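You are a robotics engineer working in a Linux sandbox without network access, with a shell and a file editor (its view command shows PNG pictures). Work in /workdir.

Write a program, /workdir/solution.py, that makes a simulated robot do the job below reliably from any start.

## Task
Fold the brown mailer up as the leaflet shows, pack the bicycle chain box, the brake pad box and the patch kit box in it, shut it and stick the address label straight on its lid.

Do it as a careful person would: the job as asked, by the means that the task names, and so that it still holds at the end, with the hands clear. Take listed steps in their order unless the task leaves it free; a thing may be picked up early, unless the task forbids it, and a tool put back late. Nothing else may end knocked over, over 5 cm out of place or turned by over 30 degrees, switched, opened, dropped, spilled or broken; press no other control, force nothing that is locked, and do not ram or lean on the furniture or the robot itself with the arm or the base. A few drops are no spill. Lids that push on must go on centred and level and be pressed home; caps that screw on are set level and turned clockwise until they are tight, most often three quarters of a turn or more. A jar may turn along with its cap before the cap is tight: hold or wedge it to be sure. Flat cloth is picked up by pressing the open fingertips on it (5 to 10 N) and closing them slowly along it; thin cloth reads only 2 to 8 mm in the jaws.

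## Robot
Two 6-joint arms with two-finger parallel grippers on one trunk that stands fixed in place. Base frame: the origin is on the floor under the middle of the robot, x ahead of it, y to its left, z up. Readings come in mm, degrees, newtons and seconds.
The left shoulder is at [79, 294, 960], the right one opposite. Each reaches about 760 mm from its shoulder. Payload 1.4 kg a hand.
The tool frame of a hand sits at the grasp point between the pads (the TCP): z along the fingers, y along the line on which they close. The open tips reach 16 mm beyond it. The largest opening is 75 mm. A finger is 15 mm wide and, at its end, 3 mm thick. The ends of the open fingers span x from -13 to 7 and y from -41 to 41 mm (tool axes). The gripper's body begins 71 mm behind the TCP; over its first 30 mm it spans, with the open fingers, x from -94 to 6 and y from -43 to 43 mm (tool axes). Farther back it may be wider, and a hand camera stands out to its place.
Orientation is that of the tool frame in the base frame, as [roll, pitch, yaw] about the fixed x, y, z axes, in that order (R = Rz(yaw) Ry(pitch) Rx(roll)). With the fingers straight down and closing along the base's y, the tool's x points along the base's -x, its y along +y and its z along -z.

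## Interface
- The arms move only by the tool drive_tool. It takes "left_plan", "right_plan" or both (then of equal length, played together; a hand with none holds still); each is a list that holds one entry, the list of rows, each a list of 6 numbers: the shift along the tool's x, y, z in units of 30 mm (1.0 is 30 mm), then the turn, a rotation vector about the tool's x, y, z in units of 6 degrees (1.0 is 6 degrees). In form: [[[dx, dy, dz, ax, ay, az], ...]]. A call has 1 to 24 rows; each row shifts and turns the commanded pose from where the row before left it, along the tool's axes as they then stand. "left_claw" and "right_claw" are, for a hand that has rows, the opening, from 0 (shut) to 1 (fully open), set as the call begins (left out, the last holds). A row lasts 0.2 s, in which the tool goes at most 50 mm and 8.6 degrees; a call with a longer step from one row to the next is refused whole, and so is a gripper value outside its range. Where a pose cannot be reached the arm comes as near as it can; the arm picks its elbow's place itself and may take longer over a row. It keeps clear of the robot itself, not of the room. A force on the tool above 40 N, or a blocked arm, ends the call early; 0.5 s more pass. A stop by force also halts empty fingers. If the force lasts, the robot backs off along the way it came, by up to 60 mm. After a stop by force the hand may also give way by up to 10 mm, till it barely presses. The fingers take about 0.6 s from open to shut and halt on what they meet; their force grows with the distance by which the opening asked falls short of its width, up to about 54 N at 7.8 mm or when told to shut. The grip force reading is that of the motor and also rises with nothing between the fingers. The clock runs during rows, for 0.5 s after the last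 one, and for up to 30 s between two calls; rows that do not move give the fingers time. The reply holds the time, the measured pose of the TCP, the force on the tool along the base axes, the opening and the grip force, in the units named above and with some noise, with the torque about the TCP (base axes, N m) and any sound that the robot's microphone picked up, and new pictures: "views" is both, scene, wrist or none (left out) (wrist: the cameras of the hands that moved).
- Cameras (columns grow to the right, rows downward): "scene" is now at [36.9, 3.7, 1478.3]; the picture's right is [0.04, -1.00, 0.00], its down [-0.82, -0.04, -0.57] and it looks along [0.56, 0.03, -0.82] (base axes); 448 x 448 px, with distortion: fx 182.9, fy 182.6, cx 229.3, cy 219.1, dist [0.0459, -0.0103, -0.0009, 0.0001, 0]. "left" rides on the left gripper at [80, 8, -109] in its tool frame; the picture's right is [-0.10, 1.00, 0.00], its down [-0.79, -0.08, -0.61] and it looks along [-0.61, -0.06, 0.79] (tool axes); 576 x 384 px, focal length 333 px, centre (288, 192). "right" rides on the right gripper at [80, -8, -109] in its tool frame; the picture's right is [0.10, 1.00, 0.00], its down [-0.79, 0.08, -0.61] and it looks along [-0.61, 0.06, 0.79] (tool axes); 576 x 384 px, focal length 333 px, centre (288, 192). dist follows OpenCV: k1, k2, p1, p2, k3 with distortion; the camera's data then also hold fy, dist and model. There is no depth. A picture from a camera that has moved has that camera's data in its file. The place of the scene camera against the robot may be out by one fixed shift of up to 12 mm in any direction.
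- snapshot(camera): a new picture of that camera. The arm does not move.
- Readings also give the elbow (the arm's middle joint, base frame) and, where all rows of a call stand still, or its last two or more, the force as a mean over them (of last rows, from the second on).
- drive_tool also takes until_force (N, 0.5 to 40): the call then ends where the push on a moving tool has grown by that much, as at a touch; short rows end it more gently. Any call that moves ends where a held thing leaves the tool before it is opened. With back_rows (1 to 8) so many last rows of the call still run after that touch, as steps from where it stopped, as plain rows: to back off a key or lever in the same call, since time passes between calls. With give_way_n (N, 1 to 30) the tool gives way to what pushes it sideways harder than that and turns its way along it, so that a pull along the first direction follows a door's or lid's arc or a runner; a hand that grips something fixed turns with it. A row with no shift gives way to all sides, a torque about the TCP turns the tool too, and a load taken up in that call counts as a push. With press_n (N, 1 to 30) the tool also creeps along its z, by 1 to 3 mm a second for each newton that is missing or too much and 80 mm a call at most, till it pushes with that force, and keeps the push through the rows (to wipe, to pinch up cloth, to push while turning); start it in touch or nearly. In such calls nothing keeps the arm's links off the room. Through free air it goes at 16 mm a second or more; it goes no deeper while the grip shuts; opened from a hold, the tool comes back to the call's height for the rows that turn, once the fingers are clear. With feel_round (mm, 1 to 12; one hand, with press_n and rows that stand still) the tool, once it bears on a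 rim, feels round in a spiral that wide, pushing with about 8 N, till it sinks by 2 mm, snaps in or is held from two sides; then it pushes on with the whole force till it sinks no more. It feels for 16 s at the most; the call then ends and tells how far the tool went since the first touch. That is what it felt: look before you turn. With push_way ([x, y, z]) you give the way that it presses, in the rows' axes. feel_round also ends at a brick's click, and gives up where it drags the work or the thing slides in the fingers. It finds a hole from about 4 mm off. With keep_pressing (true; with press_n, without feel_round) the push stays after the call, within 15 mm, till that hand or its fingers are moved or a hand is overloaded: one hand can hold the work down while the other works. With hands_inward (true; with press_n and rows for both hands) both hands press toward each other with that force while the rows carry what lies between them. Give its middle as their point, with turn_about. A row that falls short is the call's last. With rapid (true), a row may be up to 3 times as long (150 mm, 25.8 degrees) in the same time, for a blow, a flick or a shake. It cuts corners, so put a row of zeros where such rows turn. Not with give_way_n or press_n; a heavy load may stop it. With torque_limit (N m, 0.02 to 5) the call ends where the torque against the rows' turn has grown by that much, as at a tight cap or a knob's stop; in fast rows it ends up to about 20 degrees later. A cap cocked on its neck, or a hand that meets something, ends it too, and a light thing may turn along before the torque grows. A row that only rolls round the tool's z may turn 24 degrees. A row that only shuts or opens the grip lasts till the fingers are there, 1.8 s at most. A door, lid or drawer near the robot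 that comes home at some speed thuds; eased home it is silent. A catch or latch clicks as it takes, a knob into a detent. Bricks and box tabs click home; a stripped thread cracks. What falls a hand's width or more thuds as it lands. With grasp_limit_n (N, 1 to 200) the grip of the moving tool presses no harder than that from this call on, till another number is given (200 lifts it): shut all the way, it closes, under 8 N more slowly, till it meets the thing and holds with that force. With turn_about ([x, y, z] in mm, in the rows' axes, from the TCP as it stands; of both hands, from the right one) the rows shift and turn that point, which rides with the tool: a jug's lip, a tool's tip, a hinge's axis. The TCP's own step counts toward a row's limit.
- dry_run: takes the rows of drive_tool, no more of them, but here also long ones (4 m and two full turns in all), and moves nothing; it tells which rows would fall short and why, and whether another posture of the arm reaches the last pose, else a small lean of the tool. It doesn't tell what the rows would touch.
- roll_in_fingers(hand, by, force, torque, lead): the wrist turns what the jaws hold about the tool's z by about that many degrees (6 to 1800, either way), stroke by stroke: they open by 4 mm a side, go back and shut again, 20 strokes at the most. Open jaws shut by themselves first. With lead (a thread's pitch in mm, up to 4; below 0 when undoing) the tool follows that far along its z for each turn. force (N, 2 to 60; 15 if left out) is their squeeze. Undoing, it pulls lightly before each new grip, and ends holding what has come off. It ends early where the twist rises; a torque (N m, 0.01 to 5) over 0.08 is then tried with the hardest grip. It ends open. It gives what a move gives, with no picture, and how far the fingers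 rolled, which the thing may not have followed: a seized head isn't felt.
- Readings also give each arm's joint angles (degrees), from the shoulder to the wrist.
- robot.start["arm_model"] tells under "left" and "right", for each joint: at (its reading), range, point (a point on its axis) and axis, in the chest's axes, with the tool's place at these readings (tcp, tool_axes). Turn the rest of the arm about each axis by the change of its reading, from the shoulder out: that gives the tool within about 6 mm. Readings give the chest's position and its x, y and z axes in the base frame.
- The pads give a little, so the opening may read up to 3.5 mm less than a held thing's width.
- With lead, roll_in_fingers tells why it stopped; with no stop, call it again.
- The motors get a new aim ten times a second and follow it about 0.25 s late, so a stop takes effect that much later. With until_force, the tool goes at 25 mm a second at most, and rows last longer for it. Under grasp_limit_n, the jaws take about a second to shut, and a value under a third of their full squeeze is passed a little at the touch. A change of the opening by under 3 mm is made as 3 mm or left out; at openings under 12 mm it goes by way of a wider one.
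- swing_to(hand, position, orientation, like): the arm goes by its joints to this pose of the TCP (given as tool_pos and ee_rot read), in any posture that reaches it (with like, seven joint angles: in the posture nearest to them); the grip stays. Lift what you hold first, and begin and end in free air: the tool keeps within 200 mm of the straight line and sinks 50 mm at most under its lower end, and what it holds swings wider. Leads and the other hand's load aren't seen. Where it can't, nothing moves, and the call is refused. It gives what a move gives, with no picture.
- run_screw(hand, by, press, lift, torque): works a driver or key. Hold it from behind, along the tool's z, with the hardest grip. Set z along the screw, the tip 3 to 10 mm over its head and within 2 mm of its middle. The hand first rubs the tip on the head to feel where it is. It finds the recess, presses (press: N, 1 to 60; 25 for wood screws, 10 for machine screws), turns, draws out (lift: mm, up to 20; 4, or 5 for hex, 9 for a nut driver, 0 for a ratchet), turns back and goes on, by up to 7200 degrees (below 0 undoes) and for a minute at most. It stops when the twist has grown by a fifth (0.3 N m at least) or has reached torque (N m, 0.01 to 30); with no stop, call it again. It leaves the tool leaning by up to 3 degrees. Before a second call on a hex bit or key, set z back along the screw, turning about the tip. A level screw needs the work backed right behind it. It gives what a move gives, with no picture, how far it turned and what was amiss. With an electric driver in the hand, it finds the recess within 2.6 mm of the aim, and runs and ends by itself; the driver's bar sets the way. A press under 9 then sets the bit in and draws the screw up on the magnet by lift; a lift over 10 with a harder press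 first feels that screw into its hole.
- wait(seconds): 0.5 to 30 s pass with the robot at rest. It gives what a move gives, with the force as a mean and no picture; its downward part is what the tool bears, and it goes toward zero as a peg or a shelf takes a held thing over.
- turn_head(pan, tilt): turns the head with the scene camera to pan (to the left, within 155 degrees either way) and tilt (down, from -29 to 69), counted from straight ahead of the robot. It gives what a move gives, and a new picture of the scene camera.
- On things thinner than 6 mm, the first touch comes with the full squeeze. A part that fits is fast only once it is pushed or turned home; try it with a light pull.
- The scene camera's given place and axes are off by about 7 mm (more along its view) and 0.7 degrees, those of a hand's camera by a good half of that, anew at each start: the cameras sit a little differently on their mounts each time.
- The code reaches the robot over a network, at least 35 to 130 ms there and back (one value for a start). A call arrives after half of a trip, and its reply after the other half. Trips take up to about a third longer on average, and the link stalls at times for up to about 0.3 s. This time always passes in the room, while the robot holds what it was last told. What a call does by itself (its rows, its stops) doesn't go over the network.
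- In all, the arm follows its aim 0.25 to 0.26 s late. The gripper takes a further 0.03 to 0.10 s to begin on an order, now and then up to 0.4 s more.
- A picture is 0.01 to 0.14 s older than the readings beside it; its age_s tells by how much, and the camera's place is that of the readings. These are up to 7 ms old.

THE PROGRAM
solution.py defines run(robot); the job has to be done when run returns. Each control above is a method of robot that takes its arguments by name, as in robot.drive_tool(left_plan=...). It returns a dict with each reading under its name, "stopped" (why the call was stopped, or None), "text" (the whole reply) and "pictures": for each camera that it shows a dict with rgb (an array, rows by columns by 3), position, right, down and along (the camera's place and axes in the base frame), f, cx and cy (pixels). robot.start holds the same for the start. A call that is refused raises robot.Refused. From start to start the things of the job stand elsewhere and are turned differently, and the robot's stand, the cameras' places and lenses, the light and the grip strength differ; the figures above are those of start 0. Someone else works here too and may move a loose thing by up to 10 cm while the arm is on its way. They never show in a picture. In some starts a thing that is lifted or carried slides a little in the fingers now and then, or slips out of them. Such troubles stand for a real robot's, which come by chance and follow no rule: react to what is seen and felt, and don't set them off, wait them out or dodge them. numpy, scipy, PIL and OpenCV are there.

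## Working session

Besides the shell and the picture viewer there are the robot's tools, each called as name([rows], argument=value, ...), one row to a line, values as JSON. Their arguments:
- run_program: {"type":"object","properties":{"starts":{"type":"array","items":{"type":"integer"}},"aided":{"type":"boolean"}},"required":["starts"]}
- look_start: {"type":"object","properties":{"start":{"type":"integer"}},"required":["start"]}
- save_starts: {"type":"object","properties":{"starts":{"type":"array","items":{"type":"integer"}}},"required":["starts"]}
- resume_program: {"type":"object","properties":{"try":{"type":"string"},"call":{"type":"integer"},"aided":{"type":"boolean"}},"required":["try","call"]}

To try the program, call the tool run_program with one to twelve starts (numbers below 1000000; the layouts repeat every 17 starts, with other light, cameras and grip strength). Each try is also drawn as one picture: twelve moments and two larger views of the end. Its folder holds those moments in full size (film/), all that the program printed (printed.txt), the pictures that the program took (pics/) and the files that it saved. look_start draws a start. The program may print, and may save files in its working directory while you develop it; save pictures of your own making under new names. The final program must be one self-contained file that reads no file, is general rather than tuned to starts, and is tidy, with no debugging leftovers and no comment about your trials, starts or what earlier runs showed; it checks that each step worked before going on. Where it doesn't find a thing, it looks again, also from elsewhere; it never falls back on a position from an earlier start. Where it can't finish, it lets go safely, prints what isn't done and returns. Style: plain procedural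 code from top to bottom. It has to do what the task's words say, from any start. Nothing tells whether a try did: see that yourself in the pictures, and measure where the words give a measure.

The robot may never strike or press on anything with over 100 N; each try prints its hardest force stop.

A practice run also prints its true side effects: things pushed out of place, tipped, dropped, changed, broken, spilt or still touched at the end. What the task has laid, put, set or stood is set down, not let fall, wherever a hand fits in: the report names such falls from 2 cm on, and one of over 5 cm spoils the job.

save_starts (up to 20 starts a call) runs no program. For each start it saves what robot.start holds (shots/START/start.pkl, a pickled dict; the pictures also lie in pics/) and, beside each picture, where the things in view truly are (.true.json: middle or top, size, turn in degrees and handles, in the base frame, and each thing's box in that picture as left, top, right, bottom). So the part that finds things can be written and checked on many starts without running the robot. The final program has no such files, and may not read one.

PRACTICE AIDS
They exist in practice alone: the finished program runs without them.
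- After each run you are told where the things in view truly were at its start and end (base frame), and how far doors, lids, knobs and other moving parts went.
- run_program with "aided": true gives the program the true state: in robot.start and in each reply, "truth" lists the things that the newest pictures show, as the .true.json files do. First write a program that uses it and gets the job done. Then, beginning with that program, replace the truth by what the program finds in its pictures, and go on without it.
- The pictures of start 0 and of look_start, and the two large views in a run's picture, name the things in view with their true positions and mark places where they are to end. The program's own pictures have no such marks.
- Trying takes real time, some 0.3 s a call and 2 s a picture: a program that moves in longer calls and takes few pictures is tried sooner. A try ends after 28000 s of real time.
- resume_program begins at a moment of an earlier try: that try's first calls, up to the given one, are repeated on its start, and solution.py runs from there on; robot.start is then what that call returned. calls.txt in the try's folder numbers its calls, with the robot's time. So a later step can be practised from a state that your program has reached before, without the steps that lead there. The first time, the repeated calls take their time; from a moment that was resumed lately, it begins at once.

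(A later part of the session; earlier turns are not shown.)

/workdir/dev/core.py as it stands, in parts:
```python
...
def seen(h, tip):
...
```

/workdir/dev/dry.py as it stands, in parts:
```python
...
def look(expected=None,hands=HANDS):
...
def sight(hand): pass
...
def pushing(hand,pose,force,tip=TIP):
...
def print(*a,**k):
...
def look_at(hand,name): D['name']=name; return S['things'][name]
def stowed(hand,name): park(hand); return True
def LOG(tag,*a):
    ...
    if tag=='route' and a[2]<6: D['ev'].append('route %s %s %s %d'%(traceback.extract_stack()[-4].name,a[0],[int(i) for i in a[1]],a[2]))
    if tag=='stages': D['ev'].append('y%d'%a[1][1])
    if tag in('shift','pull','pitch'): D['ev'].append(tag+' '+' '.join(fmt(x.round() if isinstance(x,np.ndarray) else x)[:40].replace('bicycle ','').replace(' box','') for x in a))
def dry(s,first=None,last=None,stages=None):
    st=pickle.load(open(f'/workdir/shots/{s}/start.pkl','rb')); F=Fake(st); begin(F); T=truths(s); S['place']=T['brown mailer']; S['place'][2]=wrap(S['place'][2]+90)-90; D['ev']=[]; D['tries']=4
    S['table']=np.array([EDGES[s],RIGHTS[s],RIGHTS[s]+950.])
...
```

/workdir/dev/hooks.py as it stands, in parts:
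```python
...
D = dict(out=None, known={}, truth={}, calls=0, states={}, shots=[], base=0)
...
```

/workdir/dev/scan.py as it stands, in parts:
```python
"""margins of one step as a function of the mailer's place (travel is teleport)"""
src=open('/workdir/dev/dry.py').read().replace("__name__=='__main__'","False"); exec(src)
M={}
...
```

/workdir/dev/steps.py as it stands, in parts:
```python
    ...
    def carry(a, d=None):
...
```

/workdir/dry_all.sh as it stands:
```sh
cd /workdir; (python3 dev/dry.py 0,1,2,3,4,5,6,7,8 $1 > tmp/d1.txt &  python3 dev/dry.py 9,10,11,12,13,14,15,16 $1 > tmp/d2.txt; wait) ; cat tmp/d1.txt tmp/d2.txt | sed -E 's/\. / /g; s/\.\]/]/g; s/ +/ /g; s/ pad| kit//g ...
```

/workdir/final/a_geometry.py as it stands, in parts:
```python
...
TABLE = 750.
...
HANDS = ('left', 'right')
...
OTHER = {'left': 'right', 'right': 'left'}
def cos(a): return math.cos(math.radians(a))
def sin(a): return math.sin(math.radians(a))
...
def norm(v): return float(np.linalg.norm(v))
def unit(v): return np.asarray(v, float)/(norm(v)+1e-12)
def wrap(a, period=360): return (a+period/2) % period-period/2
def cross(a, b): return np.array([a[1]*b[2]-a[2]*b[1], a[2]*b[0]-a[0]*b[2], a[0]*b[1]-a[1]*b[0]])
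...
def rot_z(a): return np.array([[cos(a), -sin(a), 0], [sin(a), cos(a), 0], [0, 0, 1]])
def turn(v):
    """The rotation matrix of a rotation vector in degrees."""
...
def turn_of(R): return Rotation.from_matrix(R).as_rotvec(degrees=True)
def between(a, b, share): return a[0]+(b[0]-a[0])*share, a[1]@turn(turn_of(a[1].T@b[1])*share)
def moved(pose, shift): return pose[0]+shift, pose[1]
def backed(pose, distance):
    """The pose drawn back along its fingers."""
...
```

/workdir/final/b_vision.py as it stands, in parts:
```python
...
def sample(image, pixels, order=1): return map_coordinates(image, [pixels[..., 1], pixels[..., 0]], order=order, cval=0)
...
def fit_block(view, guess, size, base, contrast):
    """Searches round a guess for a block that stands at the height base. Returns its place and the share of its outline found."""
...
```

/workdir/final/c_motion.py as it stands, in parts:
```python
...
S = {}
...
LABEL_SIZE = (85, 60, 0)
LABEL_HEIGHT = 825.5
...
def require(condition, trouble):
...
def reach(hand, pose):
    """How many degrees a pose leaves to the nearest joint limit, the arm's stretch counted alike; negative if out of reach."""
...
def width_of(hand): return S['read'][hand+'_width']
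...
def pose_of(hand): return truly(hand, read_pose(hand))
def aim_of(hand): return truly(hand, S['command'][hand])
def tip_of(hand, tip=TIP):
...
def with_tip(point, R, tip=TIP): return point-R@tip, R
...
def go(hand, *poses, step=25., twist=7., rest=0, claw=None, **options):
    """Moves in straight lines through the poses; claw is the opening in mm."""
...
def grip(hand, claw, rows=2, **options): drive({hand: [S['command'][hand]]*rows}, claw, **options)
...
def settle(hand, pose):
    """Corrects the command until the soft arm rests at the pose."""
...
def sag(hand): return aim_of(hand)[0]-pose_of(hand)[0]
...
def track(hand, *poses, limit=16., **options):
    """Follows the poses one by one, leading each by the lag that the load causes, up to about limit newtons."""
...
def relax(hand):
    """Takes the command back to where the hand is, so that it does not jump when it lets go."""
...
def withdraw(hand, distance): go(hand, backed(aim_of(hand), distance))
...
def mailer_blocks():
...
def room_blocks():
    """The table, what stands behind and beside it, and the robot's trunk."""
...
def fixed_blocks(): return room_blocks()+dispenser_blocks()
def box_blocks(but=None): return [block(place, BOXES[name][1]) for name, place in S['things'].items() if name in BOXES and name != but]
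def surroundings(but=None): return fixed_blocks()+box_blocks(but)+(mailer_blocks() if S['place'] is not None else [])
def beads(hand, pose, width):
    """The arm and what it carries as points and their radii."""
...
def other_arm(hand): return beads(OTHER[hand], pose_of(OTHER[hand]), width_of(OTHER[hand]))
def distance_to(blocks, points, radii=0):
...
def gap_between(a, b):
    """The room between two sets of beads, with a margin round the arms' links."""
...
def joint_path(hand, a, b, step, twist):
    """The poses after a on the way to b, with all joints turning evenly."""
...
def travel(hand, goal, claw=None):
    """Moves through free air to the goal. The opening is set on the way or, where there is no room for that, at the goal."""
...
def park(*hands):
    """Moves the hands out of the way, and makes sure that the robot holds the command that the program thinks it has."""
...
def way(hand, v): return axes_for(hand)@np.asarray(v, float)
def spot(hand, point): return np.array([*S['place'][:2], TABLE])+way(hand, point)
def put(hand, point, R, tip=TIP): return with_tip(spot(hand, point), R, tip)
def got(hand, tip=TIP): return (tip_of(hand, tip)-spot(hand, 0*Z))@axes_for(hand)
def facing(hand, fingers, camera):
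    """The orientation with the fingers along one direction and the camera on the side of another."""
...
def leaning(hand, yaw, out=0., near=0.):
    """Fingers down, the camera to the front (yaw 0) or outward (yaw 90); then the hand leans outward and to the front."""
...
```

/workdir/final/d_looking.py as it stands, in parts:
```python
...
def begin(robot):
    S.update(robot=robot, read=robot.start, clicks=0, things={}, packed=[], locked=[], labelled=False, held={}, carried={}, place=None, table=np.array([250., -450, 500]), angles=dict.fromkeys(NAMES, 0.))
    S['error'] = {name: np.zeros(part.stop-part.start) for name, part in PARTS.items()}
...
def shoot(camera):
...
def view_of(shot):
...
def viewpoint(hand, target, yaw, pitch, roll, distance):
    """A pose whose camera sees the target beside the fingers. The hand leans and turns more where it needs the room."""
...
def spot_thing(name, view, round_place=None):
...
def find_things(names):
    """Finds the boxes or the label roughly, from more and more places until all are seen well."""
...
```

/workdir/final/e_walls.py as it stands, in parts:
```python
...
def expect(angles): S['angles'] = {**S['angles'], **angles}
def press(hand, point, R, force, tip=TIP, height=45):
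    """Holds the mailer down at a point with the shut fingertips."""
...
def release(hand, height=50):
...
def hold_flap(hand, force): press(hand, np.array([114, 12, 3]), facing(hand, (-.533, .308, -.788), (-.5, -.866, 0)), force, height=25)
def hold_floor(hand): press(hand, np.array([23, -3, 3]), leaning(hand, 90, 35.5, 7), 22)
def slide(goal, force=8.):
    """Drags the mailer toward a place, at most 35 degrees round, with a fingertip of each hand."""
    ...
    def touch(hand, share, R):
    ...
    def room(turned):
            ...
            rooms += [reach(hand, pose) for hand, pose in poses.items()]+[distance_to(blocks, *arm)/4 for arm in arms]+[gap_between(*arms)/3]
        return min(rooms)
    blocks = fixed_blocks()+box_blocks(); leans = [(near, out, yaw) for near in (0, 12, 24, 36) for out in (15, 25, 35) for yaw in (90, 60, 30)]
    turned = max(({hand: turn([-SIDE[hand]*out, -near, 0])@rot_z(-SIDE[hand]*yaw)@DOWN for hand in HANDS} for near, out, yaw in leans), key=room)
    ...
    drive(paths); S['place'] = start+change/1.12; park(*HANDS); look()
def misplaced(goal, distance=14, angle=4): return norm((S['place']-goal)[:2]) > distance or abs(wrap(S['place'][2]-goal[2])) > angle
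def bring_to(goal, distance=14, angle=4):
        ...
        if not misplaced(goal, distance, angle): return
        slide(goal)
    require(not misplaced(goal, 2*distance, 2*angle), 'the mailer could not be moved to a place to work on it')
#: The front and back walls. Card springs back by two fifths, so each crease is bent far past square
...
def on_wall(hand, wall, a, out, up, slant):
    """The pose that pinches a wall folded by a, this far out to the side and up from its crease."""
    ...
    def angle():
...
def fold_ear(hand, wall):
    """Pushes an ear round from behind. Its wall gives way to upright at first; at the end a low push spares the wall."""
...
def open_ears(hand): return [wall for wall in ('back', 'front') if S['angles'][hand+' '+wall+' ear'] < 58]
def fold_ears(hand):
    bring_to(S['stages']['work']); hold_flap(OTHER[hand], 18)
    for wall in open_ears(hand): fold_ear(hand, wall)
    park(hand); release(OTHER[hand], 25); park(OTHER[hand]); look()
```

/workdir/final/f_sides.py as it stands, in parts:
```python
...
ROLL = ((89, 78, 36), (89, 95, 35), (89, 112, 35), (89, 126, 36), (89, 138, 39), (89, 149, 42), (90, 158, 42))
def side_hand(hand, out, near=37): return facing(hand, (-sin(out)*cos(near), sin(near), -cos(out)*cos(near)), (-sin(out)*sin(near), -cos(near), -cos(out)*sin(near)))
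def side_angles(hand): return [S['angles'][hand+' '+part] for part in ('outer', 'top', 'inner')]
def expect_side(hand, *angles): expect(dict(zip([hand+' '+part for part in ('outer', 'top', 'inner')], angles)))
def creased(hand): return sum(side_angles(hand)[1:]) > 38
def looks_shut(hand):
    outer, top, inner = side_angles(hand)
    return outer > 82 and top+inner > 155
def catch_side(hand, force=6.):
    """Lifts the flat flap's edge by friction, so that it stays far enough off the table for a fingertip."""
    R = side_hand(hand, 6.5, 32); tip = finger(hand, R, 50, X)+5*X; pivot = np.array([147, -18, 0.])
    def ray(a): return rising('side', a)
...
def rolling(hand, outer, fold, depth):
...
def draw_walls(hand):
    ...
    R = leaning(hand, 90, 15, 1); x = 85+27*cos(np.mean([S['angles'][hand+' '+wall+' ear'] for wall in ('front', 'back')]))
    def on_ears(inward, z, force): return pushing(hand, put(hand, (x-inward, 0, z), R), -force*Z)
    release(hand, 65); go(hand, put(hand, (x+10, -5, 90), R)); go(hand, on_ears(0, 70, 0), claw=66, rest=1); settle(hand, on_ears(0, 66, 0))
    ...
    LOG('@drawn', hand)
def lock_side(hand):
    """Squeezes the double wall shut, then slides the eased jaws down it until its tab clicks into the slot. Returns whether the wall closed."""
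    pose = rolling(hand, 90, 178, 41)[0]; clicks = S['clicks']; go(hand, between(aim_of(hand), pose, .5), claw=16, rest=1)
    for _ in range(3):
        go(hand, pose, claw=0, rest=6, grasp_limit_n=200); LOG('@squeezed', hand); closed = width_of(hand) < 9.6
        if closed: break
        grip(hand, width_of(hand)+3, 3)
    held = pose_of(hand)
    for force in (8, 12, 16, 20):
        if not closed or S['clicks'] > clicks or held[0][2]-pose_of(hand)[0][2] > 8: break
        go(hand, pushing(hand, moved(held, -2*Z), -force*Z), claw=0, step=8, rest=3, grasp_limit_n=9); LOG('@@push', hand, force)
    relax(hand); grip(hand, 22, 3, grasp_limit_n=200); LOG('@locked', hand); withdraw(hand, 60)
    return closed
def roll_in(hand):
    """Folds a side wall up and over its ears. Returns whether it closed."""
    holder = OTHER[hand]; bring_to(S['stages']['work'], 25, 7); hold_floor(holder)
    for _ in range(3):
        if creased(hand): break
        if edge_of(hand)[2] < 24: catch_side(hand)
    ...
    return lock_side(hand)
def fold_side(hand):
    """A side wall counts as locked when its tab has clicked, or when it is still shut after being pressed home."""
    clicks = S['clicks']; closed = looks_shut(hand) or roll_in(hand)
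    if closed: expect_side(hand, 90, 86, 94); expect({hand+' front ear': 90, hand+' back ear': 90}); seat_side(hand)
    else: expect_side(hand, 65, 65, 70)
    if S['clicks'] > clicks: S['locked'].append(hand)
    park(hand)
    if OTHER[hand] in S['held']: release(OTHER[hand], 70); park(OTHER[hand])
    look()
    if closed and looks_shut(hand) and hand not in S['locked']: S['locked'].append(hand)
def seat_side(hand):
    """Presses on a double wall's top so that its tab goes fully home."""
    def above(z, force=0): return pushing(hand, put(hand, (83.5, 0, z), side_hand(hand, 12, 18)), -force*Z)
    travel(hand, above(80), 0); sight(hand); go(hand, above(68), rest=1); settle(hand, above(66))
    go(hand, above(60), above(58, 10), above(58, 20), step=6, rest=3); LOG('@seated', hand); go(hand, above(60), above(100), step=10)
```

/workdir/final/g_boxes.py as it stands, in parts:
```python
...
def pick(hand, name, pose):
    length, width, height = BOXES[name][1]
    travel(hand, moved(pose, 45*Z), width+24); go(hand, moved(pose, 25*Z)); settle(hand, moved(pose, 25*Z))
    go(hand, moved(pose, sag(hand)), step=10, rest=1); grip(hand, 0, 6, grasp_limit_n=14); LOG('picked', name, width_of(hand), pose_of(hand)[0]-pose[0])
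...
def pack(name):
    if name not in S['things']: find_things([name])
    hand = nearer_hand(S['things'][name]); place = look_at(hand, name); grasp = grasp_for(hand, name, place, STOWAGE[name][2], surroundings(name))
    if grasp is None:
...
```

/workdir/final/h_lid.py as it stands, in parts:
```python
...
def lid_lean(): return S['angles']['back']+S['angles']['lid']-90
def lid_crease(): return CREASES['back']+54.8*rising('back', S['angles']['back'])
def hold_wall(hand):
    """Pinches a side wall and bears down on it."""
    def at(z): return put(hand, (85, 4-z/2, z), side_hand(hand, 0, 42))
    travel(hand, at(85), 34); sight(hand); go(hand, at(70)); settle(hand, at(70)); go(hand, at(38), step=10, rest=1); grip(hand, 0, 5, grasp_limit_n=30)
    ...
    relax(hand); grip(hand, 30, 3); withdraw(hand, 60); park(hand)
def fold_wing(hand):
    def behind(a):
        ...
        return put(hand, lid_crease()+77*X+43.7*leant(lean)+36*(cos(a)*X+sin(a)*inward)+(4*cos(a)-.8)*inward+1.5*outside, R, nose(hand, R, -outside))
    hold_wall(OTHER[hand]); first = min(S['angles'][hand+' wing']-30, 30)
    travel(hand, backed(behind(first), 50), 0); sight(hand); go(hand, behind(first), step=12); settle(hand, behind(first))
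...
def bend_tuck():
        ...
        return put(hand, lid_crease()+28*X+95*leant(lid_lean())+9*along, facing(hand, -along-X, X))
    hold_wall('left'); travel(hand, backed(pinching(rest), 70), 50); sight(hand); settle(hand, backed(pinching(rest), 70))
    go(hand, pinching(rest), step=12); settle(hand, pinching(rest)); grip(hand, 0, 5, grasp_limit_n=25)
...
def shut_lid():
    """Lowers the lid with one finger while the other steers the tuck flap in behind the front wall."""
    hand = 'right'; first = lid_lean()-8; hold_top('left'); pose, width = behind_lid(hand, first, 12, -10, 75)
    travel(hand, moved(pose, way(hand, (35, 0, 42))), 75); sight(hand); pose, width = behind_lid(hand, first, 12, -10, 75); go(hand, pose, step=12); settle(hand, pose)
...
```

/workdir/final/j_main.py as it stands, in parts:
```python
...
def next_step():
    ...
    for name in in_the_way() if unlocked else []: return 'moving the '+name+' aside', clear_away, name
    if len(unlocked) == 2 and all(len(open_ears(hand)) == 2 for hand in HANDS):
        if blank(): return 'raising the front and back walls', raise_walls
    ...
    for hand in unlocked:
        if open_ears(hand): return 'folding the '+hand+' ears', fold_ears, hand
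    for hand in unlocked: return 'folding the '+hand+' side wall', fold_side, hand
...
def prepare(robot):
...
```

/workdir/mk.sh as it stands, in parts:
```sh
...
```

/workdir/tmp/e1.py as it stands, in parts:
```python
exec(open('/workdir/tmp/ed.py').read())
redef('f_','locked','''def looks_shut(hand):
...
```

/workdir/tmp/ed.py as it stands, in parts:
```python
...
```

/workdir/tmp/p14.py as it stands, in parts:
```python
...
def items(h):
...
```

```bash
cd /workdir; cat > final/i_label.py <<'E'
#: The label. Its near edge lies between the jaws, and it may hang down from them
LID_TOP = 55.5
def at_label(place, height, pitch, ahead=0.):
    """The jaws above and below the near edge of a label that lies at this place, the fingers pitched down."""
    flat = rot_z(place[2]); fingers = flat@[0, cos(pitch), -sin(pitch)]; R = np.array([flat[:, 0], cross(fingers, flat[:, 0]), fingers]).T
    return with_tip(np.array([place[0], place[1], height])+(ahead-17)*flat[:, 1], R)
def label_goal(): return np.array([*spot('right', (20, 1.5, 0))[:2], S['place'][2]])
def take_label():
    """Pinches the label where it juts from its dispenser and rocks it until it comes off. Returns the fingers' pitch."""
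    hand = 'right'; place = look_at(hand, 'label'); blocks = room_blocks()+mailer_blocks()
    def room(pitch): return min(min(reach(hand, pose), distance_to(blocks, *beads(hand, pose, 34))/2) for pose in (at_label(place, LABEL_HEIGHT, pitch, ahead) for ahead in (0, -35)))
    pitch = max((28, 34, 40, 46, 52), key=lambda pitch: min(room(pitch), 6)); ready = at_label(place, LABEL_HEIGHT, pitch, -35); pose = at_label(place, LABEL_HEIGHT, pitch); LOG('pitch', pitch, room(pitch))
    travel(hand, moved(ready, 25*Z), 36); go(hand, ready); settle(hand, ready); LOG('@ready', hand); go(hand, moved(pose, sag(hand)), step=10, rest=1); settle(hand, pose)
    grip(hand, 0, 6, grasp_limit_n=20); LOG('@pinched', hand); tip = tip_of(hand); R = pose_of(hand)[1]; axis = unit(cross(Z, R[:, 0]))
    for a in (10, -10, 14, -14, 18, -18, 22, -22):
        rolled = turn(axis*a)@R; go(hand, pushing(hand, with_tip(tip, rolled), 3*Z), step=5, twist=4, rest=2, claw=0, grasp_limit_n=200)
        short = turn_of(rolled@pose_of(hand)[1].T)@axis*np.sign(a); LOG('@rock', hand, a, short, tip_of(hand)-tip)
        if short < 2: break
    go(hand, with_tip(tip+25*Z, R), with_tip(tip+60*Z, R), step=10); LOG('@taken', hand)
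    return pitch
def see_label(pivot, hangs):
    """Measures the label over the lid with the left camera, trying these angles by which it may hang down from the pivot.

    Returns the share of its outline found, the place that it would have if it were level, and the angle."""
    sight('left'); view = view_of(shoot('left')); fits = []
    def contrast(inner, outer): return ((sample(view['shade'], inner)-sample(view['shade'], outer))/.5+(sample(view['brown'], outer)-sample(view['brown'], inner))/.2).clip(-1, 1)
    for hang in hangs:
        T = turn(way('right', X)*hang); level = dict(view, R=T@view['R'], eye=pivot+T@(view['eye']-pivot))
        place, share = fit_block(level, label_goal(), LABEL_SIZE, pivot[2], contrast); place[2] = S['place'][2]+wrap(place[2]-S['place'][2], 180); fits.append((share, *place, hang))
    fits = np.array(fits); weights = np.exp((fits[:, 0]-fits[:, 0].max())/.02); mean = weights@fits/weights.sum(); LOG('label', fits[:, 0].max(), mean[1:4]-label_goal(), mean[4])
    return fits[:, 0].max(), mean[1:4], mean[4]
def watch_lid(): travel('left', viewpoint('left', spot('right', (20, 0, 80)), 75, 15, 0, 260), 0)
def square_label(pitch):
    """Holds the label over its place on the lid and turns it until it is straight. Returns the angle by which it hangs."""
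    hand = 'right'; pose = at_label(label_goal(), TABLE+LID_TOP+38, pitch); travel(hand, moved(pose, 20*Z)); watch_lid()
    for _ in range(4):
        go(hand, moved(pose, sag(hand)), step=10, rest=1); settle(hand, pose); share, seen, hang = see_label(tip_of(hand), np.arange(-20, 46, 5)); goal = label_goal()
        require(share > .45, 'the label is not between the fingers')
        if abs(goal[2]-seen[2]) < 1 and norm((goal-seen)[:2]) < 3: break
        p, R = pose_of(hand); T = rot_z(goal[2]-seen[2]); pose = (goal*[1, 1, 0]+T@(p-seen*[1, 1, 0]), T@R)
    return hang
def lay_label(hang):
    """Lowers the label, far edge first. The left hand presses it on while the right one slips out from under it."""
    hand = 'right'; aim = aim_of(hand); onward = way(hand, Y); floor = TABLE+LID_TOP-tip_of(hand)[2]-.4*sag(hand)[2]
    go(hand, *[moved(aim, 47*(1-cos(a))*onward+(floor+47*sin(a))*Z) for a in np.linspace(max(hang, 7), 7, 4)], step=4, rest=1); LOG('@laid', hand)
    press('left', np.array([-12, 15, LID_TOP]), leaning('left', 60, 35, 0), 12); relax(hand); grip(hand, 8, 3); pose = moved(pose_of(hand), 2*Z)
    track(hand, *[moved(pose, -back*onward) for back in (8, 16, 24, 30)], step=4, rest=1, limit=6); LOG('@slipped', hand)
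    go(hand, moved(aim_of(hand), 50*Z)); park(hand); release('left', 30)
def smooth_label(place):
    """Strokes the label down from its middle outward while the left hand holds the lid."""
    hand = 'right'; R = leaning(hand, 0, 30, 0); middle = np.array([place[0], place[1], TABLE+LID_TOP])
    def on_label(x, y, z=0.): return with_tip(middle+rot_z(place[2])@[x+3, y, z], R)
    press('left', np.array([55, 0, LID_TOP]), leaning('left', 0, 35, 0), 14); travel(hand, on_label(0, 0, 30), 0); go(hand, on_label(0, 0, 12)); settle(hand, on_label(0, 0, 12))
    for lines in ((0, -12, -24), (12, 24)):
        corners = [np.array([0, lines[0], 0])]+[np.array([x*(-1)**i, y, 0]) for i, y in enumerate(lines) for x in (-39, 39)]; path = [on_label(*corners[0]), pushing(hand, on_label(*corners[0]), -5*Z)]
        for a, b in zip(corners, corners[1:]): path += [pushing(hand, on_label(*point), rot_z(place[2])@(2*unit(b-a))-5*Z) for point in (a, b)]
        go(hand, *path, path[-1], on_label(*corners[-1]), on_label(*corners[-1]+14*Z), step=7); LOG('@smoothed', hand); go(hand, on_label(0, 12, 14))
    park(hand); release('left', 30)
def label_on_lid():
    """The place of the label on the lid, or None."""
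    watch_lid(); share, place, _ = see_label(spot('right', LID_TOP*Z), [0])
    return place if share > .5 else None
def stick_label():
    place = label_on_lid()
    if place is None:
        park('left'); lay_label(square_label(min(take_label(), 36))); place = label_on_lid()
    require(place is not None, 'the label is not on the lid')
    smooth_label(place); place = label_on_lid(); park('left')
    require(place is not None, 'the label did not stay on the lid')
    S['labelled'] = True; S['askew'] = abs(place[2]-S['place'][2])
E
python3 - <<'E'
exec(open('/workdir/tmp/ed.py').read())
rep('f_',"side_hand(hand, 12, 18))","side_hand(hand, 10, 40))")
rep('f_',"above(58, 10), above(58, 20)","above(58, 8), above(58, 15)")
rep('f_',"return pushing(hand, put(hand, (x-inward, 0, z), R), -force*Z)","return pushing(hand, put(hand, (x-inward, 0, z), R), way(hand, -force*(Z+.13*X)))")
redef('f_','lock_side','''def lock_side(hand):
    """Squeezes the double wall shut, then slides the eased jaws down it until its tab clicks into the slot. Returns whether the wall closed."""
    pose = rolling(hand, 90, 178, 41)[0]; clicks = S['clicks']; go(hand, between(aim_of(hand), pose, .5), claw=16, rest=1)
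    for squeeze in (9, 14, 7):
        go(hand, pose, claw=0, rest=6, grasp_limit_n=200); LOG('@squeezed', hand); closed = width_of(hand) < 9.6; held = pose_of(hand)
        for force in (9, 14, 18, 21):
            if not closed or S['clicks'] > clicks or got(hand)[2] < 11: break
            go(hand, pushing(hand, moved(held, -2*Z), -force*Z), claw=0, step=8, rest=3, grasp_limit_n=squeeze); LOG('@@push', hand, force)
        if S['clicks'] > clicks: break
        relax(hand); grip(hand, width_of(hand)+4, 3); go(hand, pose, step=8)
    if S['clicks'] > clicks: lock_in(hand)
    relax(hand); grip(hand, 22, 3, grasp_limit_n=200); LOG('@locked', hand); withdraw(hand, 60)
    return closed
''')
rep('f_',"def catch_side(","""def lock_in(hand):
    S['locked'].add(hand); expect_side(hand, 90, 88, 92); expect({hand+' front ear': 90, hand+' back ear': 90})
def catch_side(""")
redef('f_','fold_side','''def fold_side(hand):
    """A side wall counts as locked when its tab has clicked, or when it is still shut after being pressed home."""
    clicks = S['clicks']; closed = looks_shut(hand) or roll_in(hand)
    if closed: expect_side(hand, 90, 88, 92); seat_side(hand)
    else: expect_side(hand, 65, 65, 70)
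    if closed and S['clicks'] > clicks: lock_in(hand)
    park(hand)
    if OTHER[hand] in S['held']: release(OTHER[hand], 70); park(OTHER[hand])
    look()
    if closed and looks_shut(hand): lock_in(hand)
''')
rep('d_',"locked=[]","locked=set()")
rep('e_',"""def misplaced(""",'''def carry(goal):
    """Takes the front wall between the fingers and moves the mailer to a place."""
    def holding(hand, slant, share):
        pose = on_wall(hand, 'front', min(S['angles']['front'], 90), 25, 38, slant); middle = spot(hand, 0*Z); change = (goal-S['place'])*share; T = rot_z(change[2])
        return middle+change*[1, 1, 0]+T@(pose[0]-middle), T@pose[1]
    def room(option): return min(8, *[reach(option[0], holding(*option, share)) for share in (0, 1)], distance_to(surroundings(), *beads(option[0], holding(*option, 0), 30)))
    hand, slant = max([(hand, slant) for slant in (35, 20, 50) for hand in HANDS], key=room)
    travel(hand, backed(holding(hand, slant, 0), 45), 30); sight(hand); go(hand, holding(hand, slant, 0), step=12); settle(hand, holding(hand, slant, 0)); grip(hand, 0, 5, grasp_limit_n=20)
    go(hand, *[moved(holding(hand, slant, share), sag(hand)) for share in (.25, .5, .75, 1)], step=10, twist=3, rest=1); settle(hand, holding(hand, slant, 1))
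    S['place'] = goal; relax(hand); grip(hand, 30, 3); withdraw(hand, 50); park(hand); look()
def misplaced(''')
rep('e_',"        slide(goal)\n","        if S['angles']['front'] > 60: carry(goal)\n        else: slide(goal)\n")
rep('e_',"""        return min(rooms)
""","""        return min(rooms+[distance_to(raised, *beads(hand, touch(hand, 0, R), 0))/2 for hand, R in turned.items() if raised])
""")
rep('e_',"    blocks = fixed_blocks()+box_blocks(); leans","    raised = [panel for panel in mailer_blocks() if panel[1][2] > TABLE+12]; blocks = fixed_blocks()+box_blocks(); leans")
# holders
import re
s=open('/workdir/final/h_lid.py').read(); i=s.index('def hold_wall'); j=s.index('def fold_wing'); open('/workdir/final/h_lid.py','w').write(s[:i]+s[j:])
rep('e_',"def slide(goal",'''def side_hand(hand, out, near=37): return facing(hand, (-sin(out)*cos(near), sin(near), -cos(out)*cos(near)), (-sin(out)*sin(near), -cos(near), -cos(out)*sin(near)))
def hold_wall(hand):
    """Pinches a locked side wall and bears down on it."""
    def at(z): return put(hand, (85, 4-z/2, z), side_hand(hand, 0, 42))
    travel(hand, at(85), 34); sight(hand); go(hand, at(70)); settle(hand, at(70)); go(hand, at(38), step=10, rest=1); grip(hand, 0, 5, grasp_limit_n=30)
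    require(3 < width_of(hand) < 14, 'the side wall is not between the fingers')
    S['held'][hand] = pose_of(hand); go(hand, pushing(hand, pose_of(hand), -14*Z), step=8, rest=1); LOG('@wall', hand)
def leave_wall(hand):
    S['held'].pop(hand); relax(hand); grip(hand, 30, 3); withdraw(hand, 60); park(hand)
def slide(goal''')
redef('f_','side_hand','')
redef('e_','fold_ears','''def fold_ears(hand):
    holder = OTHER[hand]; bring_to(S['stages']['work'])
    if holder in S['locked']: hold_wall(holder)
    else: hold_flap(holder, 18)
    for wall in open_ears(hand): fold_ear(hand, wall)
    park(hand)
    if holder in S['locked']: leave_wall(holder)
    else: release(holder, 25); park(holder)
    look()
''')
redef('e_','open_ears',"def open_ears(hand): return [wall for wall in ('back', 'front') if S['angles'][hand+' '+wall+' ear'] < 67 and S['angles'][hand+' outer'] < 20]")
rep('h_',"    hold_wall(OTHER[hand]); first","    bring_to(S['stages']['work'], 25, 7); hold_wall(OTHER[hand]); first")
rep('h_',"    hold_wall('left'); travel(hand, backed(pinching","    bring_to(S['stages']['work'], 14, 5); hold_wall('left'); travel(hand, backed(pinching")
rep('h_',"hand = 'right'; first = lid_lean()-8;","bring_to(S['stages']['work'], 25, 7); hand = 'right'; first = lid_lean()-8;")
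rep('g_',"    if name not in S['things']: find_things([name])\n","    bring_to(S['stages']['work'], 25, 7)\n    if name not in S['things']: find_things([name])\n")
rep('g_',"travel(hand, moved(pose, 45*Z), width+24); go","travel(hand, moved(pose, 45*Z), width+24); seen, share = spot_thing(name, view_of(shoot(hand)), S['things'][name]); LOG('look at', name, seen, share); go")
E
cat > dev/f2.py <<'E'
def main(robot):
    D['strict']=0; D['tries']=2; prepare(robot); work()
E
cat >> dev/dry.py <<'E'
E
python3 - <<'E'
s=open('/workdir/dev/dry.py').read()
s=s.replace("def stowed(hand,name)","def shoot(h): return None\ndef view_of(s): return None\ndef spot_thing(n,v,p=None): return p,1\ndef see_label(pivot,hangs): return (1 if len(hangs)>1 or D.get('laid') else 0),label_goal(),10\ndef stowed(hand,name)")
s=s.replace("    if tag=='stages'","    if tag=='@laid': D['laid']=1\n    if tag=='stages'").replace("D['ev']=[];","D['ev']=[]; D['laid']=0;")
open('/workdir/dev/dry.py','w').write(s)
E
sh dry_all.sh
```

```text
== 0 calls 564 t 1027 y76 | shift brake [481 412 -81] 40 [540 380 0] | pitch 28 28.9
 card-feeder travel 0
== 1 calls 574 t 1039 y76 | shift chain [367 281 -141] 0 [540 340 -30] | shift brake [512 241 -166] 0 [540 240 -60] | pitch 46 8.4 | route square_label right [0, 2, 1] -6 | route watch_lid left [0, 1] -7
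 gap square_label>travel -10; gap watch_lid>travel -11
== 2 calls 575 t 1041 y76 | shift chain [426 272 -77] 0 [540 360 -30] | shift brake [560 260 -150] 10 [560 260 0] | pitch 28 22.6
== 3 calls 563 t 1020 y76 | shift patch [432 -236 -165] 0 [440 -280 0] | pitch 28 28.9
== 4 calls 564 t 1029 y76 | shift chain [457 357 -156] 0 [510 360 90] | pitch 28 28.9
== 5 calls 568 t 1032 y76 | shift brake [359 370 -67] 0 [350 420 0] | pull chain [641 286 -68] | pitch 28 28.9
== 6 calls 622 t 1187 y76 | shift patch [444 -169 -140] 0 [440 -280 0] | pull brake [626 315 -103] | shift brake [536 313 -103] 0 [520 320 0] | pitch 28 28.9
== 7 calls 597 t 1096 y86 | shift chain [360 280 -56] 0 [540 280 -30] | shift brake [469 208 -97] 0 [540 360 -30] | shift brake [540 360 -30] 10 [540 360 0] | pitch 40 8.6 | route square_label right [0, 2, 1] -13 | route watch_lid left [0, 1] -12
 gap square_label>travel -17; gap watch_lid>travel -16
== 8 calls 576 t 1041 y76 | shift chain [405 350 -73] 0 [410 420 0] | shift patch [435 -244 -168] 10 [430 -280 0] | pitch 28 15.3
== 9 calls 585 t 1066 y76 | shift brake [377 361 -174] 0 [370 420 0] | shift patch [438 -170 -178] 20 [430 -280 0] | pitch 28 9.3
 feeder r shift_box>pick 9
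== 10 calls 575 t 1041 y76 | shift brake [435 343 -25] 0 [530 340 0] | shift chain [598 227 -74] 30 [610 220 0] | pitch 28 19.4
== 11 calls 574 t 1035 y76 | shift brake [434 372 -51] 0 [430 420 0] | shift patch [333 -180 -81] 0 [350 -280 0] | pitch 28 15.3
== 12 calls 580 t 1051 y76 | shift patch [405 -228 -153] 0 [410 -280 0] | pull brake [646 288 -110] | shift brake [556 290 -110] 0 [530 280 0] | pitch 28 19.8
== 13 calls 576 t 1043 y76 | shift chain [384 372 -35] 0 [390 420 0] | shift patch [389 -115 -169] 10 [390 -280 0] | pitch 28 11.9
== 14 calls 574 t 1039 y76 | shift chain [347 275 -16] 0 [540 280 30] | shift brake [479 351 -106] 20 [540 380 0] | pitch 28 23.9
== 15 calls 575 t 1038 y46 | shift chain [395 282 -135] 20 [570 340 0] | shift brake [511 257 -126] 0 [510 260 0] | pitch 28 13.5
 box l raise_walls>press 0
== 16 calls 575 t 1037 y76 | shift chain [420 349 -180] 0 [410 420 0] | shift patch [367 -165 -62] 0 [370 -280 0] | pitch 28 8.1
```

```bash
cd /workdir; cat > tmp/t4.py <<'E'
import sys; sys.argv=sys.argv[:1]
exec(open('/workdir/dev/dry.py').read())
real=route
def route(hand,goal,width):
    r=real(hand,goal,width); fn=[f.name for f in traceback.extract_stack()]
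    if 'square_label' in fn or 'take_label' in fn:
        o=other_arm(hand); print(hand,fn[-3],[q.round() for q in r],[[round(gap_between(beads(hand,p,0),o)) for p in joint_path(hand,a,b,60,25)] for a,b in zip(r,r[1:])],'other',pose_of(OTHER[hand])[0].round())
    return r
F=dry(7); print(S['things'])
E
python3 tmp/t4.py
```

```text
right take_label [array([  6., -14., 121.,  73.,  90., -24.]), array([ 11.,  -6., 164., -28., 100., -81.])] [[424, 422, 424, 422, 420, 419]] other [230. 300. 960.]
right square_label [array([  9.,  -7., 154., -16.,  99., -83.]), array([ 12., -27., 156.,   3., 101., -81.]), array([ 66.,  46.,  83.,  27., 140., -31.])] [[421, 420], [388, 348, 301, 250, 196, 142, 87, 28, -18]] other [230. 300. 960.]
left watch_lid [array([  6., -14., 121.,  73.,  90., -24.]), array([ 21.,  34.,  69.,  80.,  70., -99.])] [[-11, -1, 14, 33, 55]] other [382.  73. 873.]
{'label': array([ 441., -313.,  -92.])}
```

```bash
cd /workdir; python3 - <<'E'
exec(open('/workdir/tmp/ed.py').read())
rep('i_',"park('left'); lay_label","lay_label")
rep('i_',"travel(hand, moved(pose, 20*Z)); watch_lid()","travel(hand, moved(pose, 20*Z))")
rep('i_',"def watch_lid(): travel('left', viewpoint('left', spot('right', (20, 0, 80)), 75, 15, 0, 260), 0)\n","")
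rep('i_',"    watch_lid(); share","    travel('left', viewpoint('left', spot('right', (20, 0, 80)), 75, 15, 0, 260), 0); share")
E
python3 dev/dry.py 1,7,15,0 | cut -c1-400; sh mk.sh dev/f2.py; python3 -c "import solution"
```

```text
== 1 calls 572 t 1032  y76 | shift chain [ 367. 281. -141.] 0 [540. 340. -30.] | shift brake pad [ 512. 241. -166.] 0 [540. 240. -60.] | pitch 46 8.4
    
== 7 calls 595 t 1089  y86 | shift chain [360. 280. -56.] 0 [540. 280. -30.] | shift brake pad [469. 208. -97.] 0 [540. 360. -30.] | shift brake pad [540. 360. -30.] 10 [540. 360. 0.] | pitch 40 8.6
    
== 15 calls 573 t 1032  y46 | shift chain [ 395. 282. -135.] 20 [570. 340. 0.] | shift brake pad [ 511. 257. -126.] 0 [510. 260. 0.] | pitch 28 13.5
    box l raise_walls>press 0
== 0 calls 562 t 1022  y76 | shift brake pad [481. 412. -81.] 40 [540. 380. 0.] | pitch 28 28.9
    card-feeder travel 0
```

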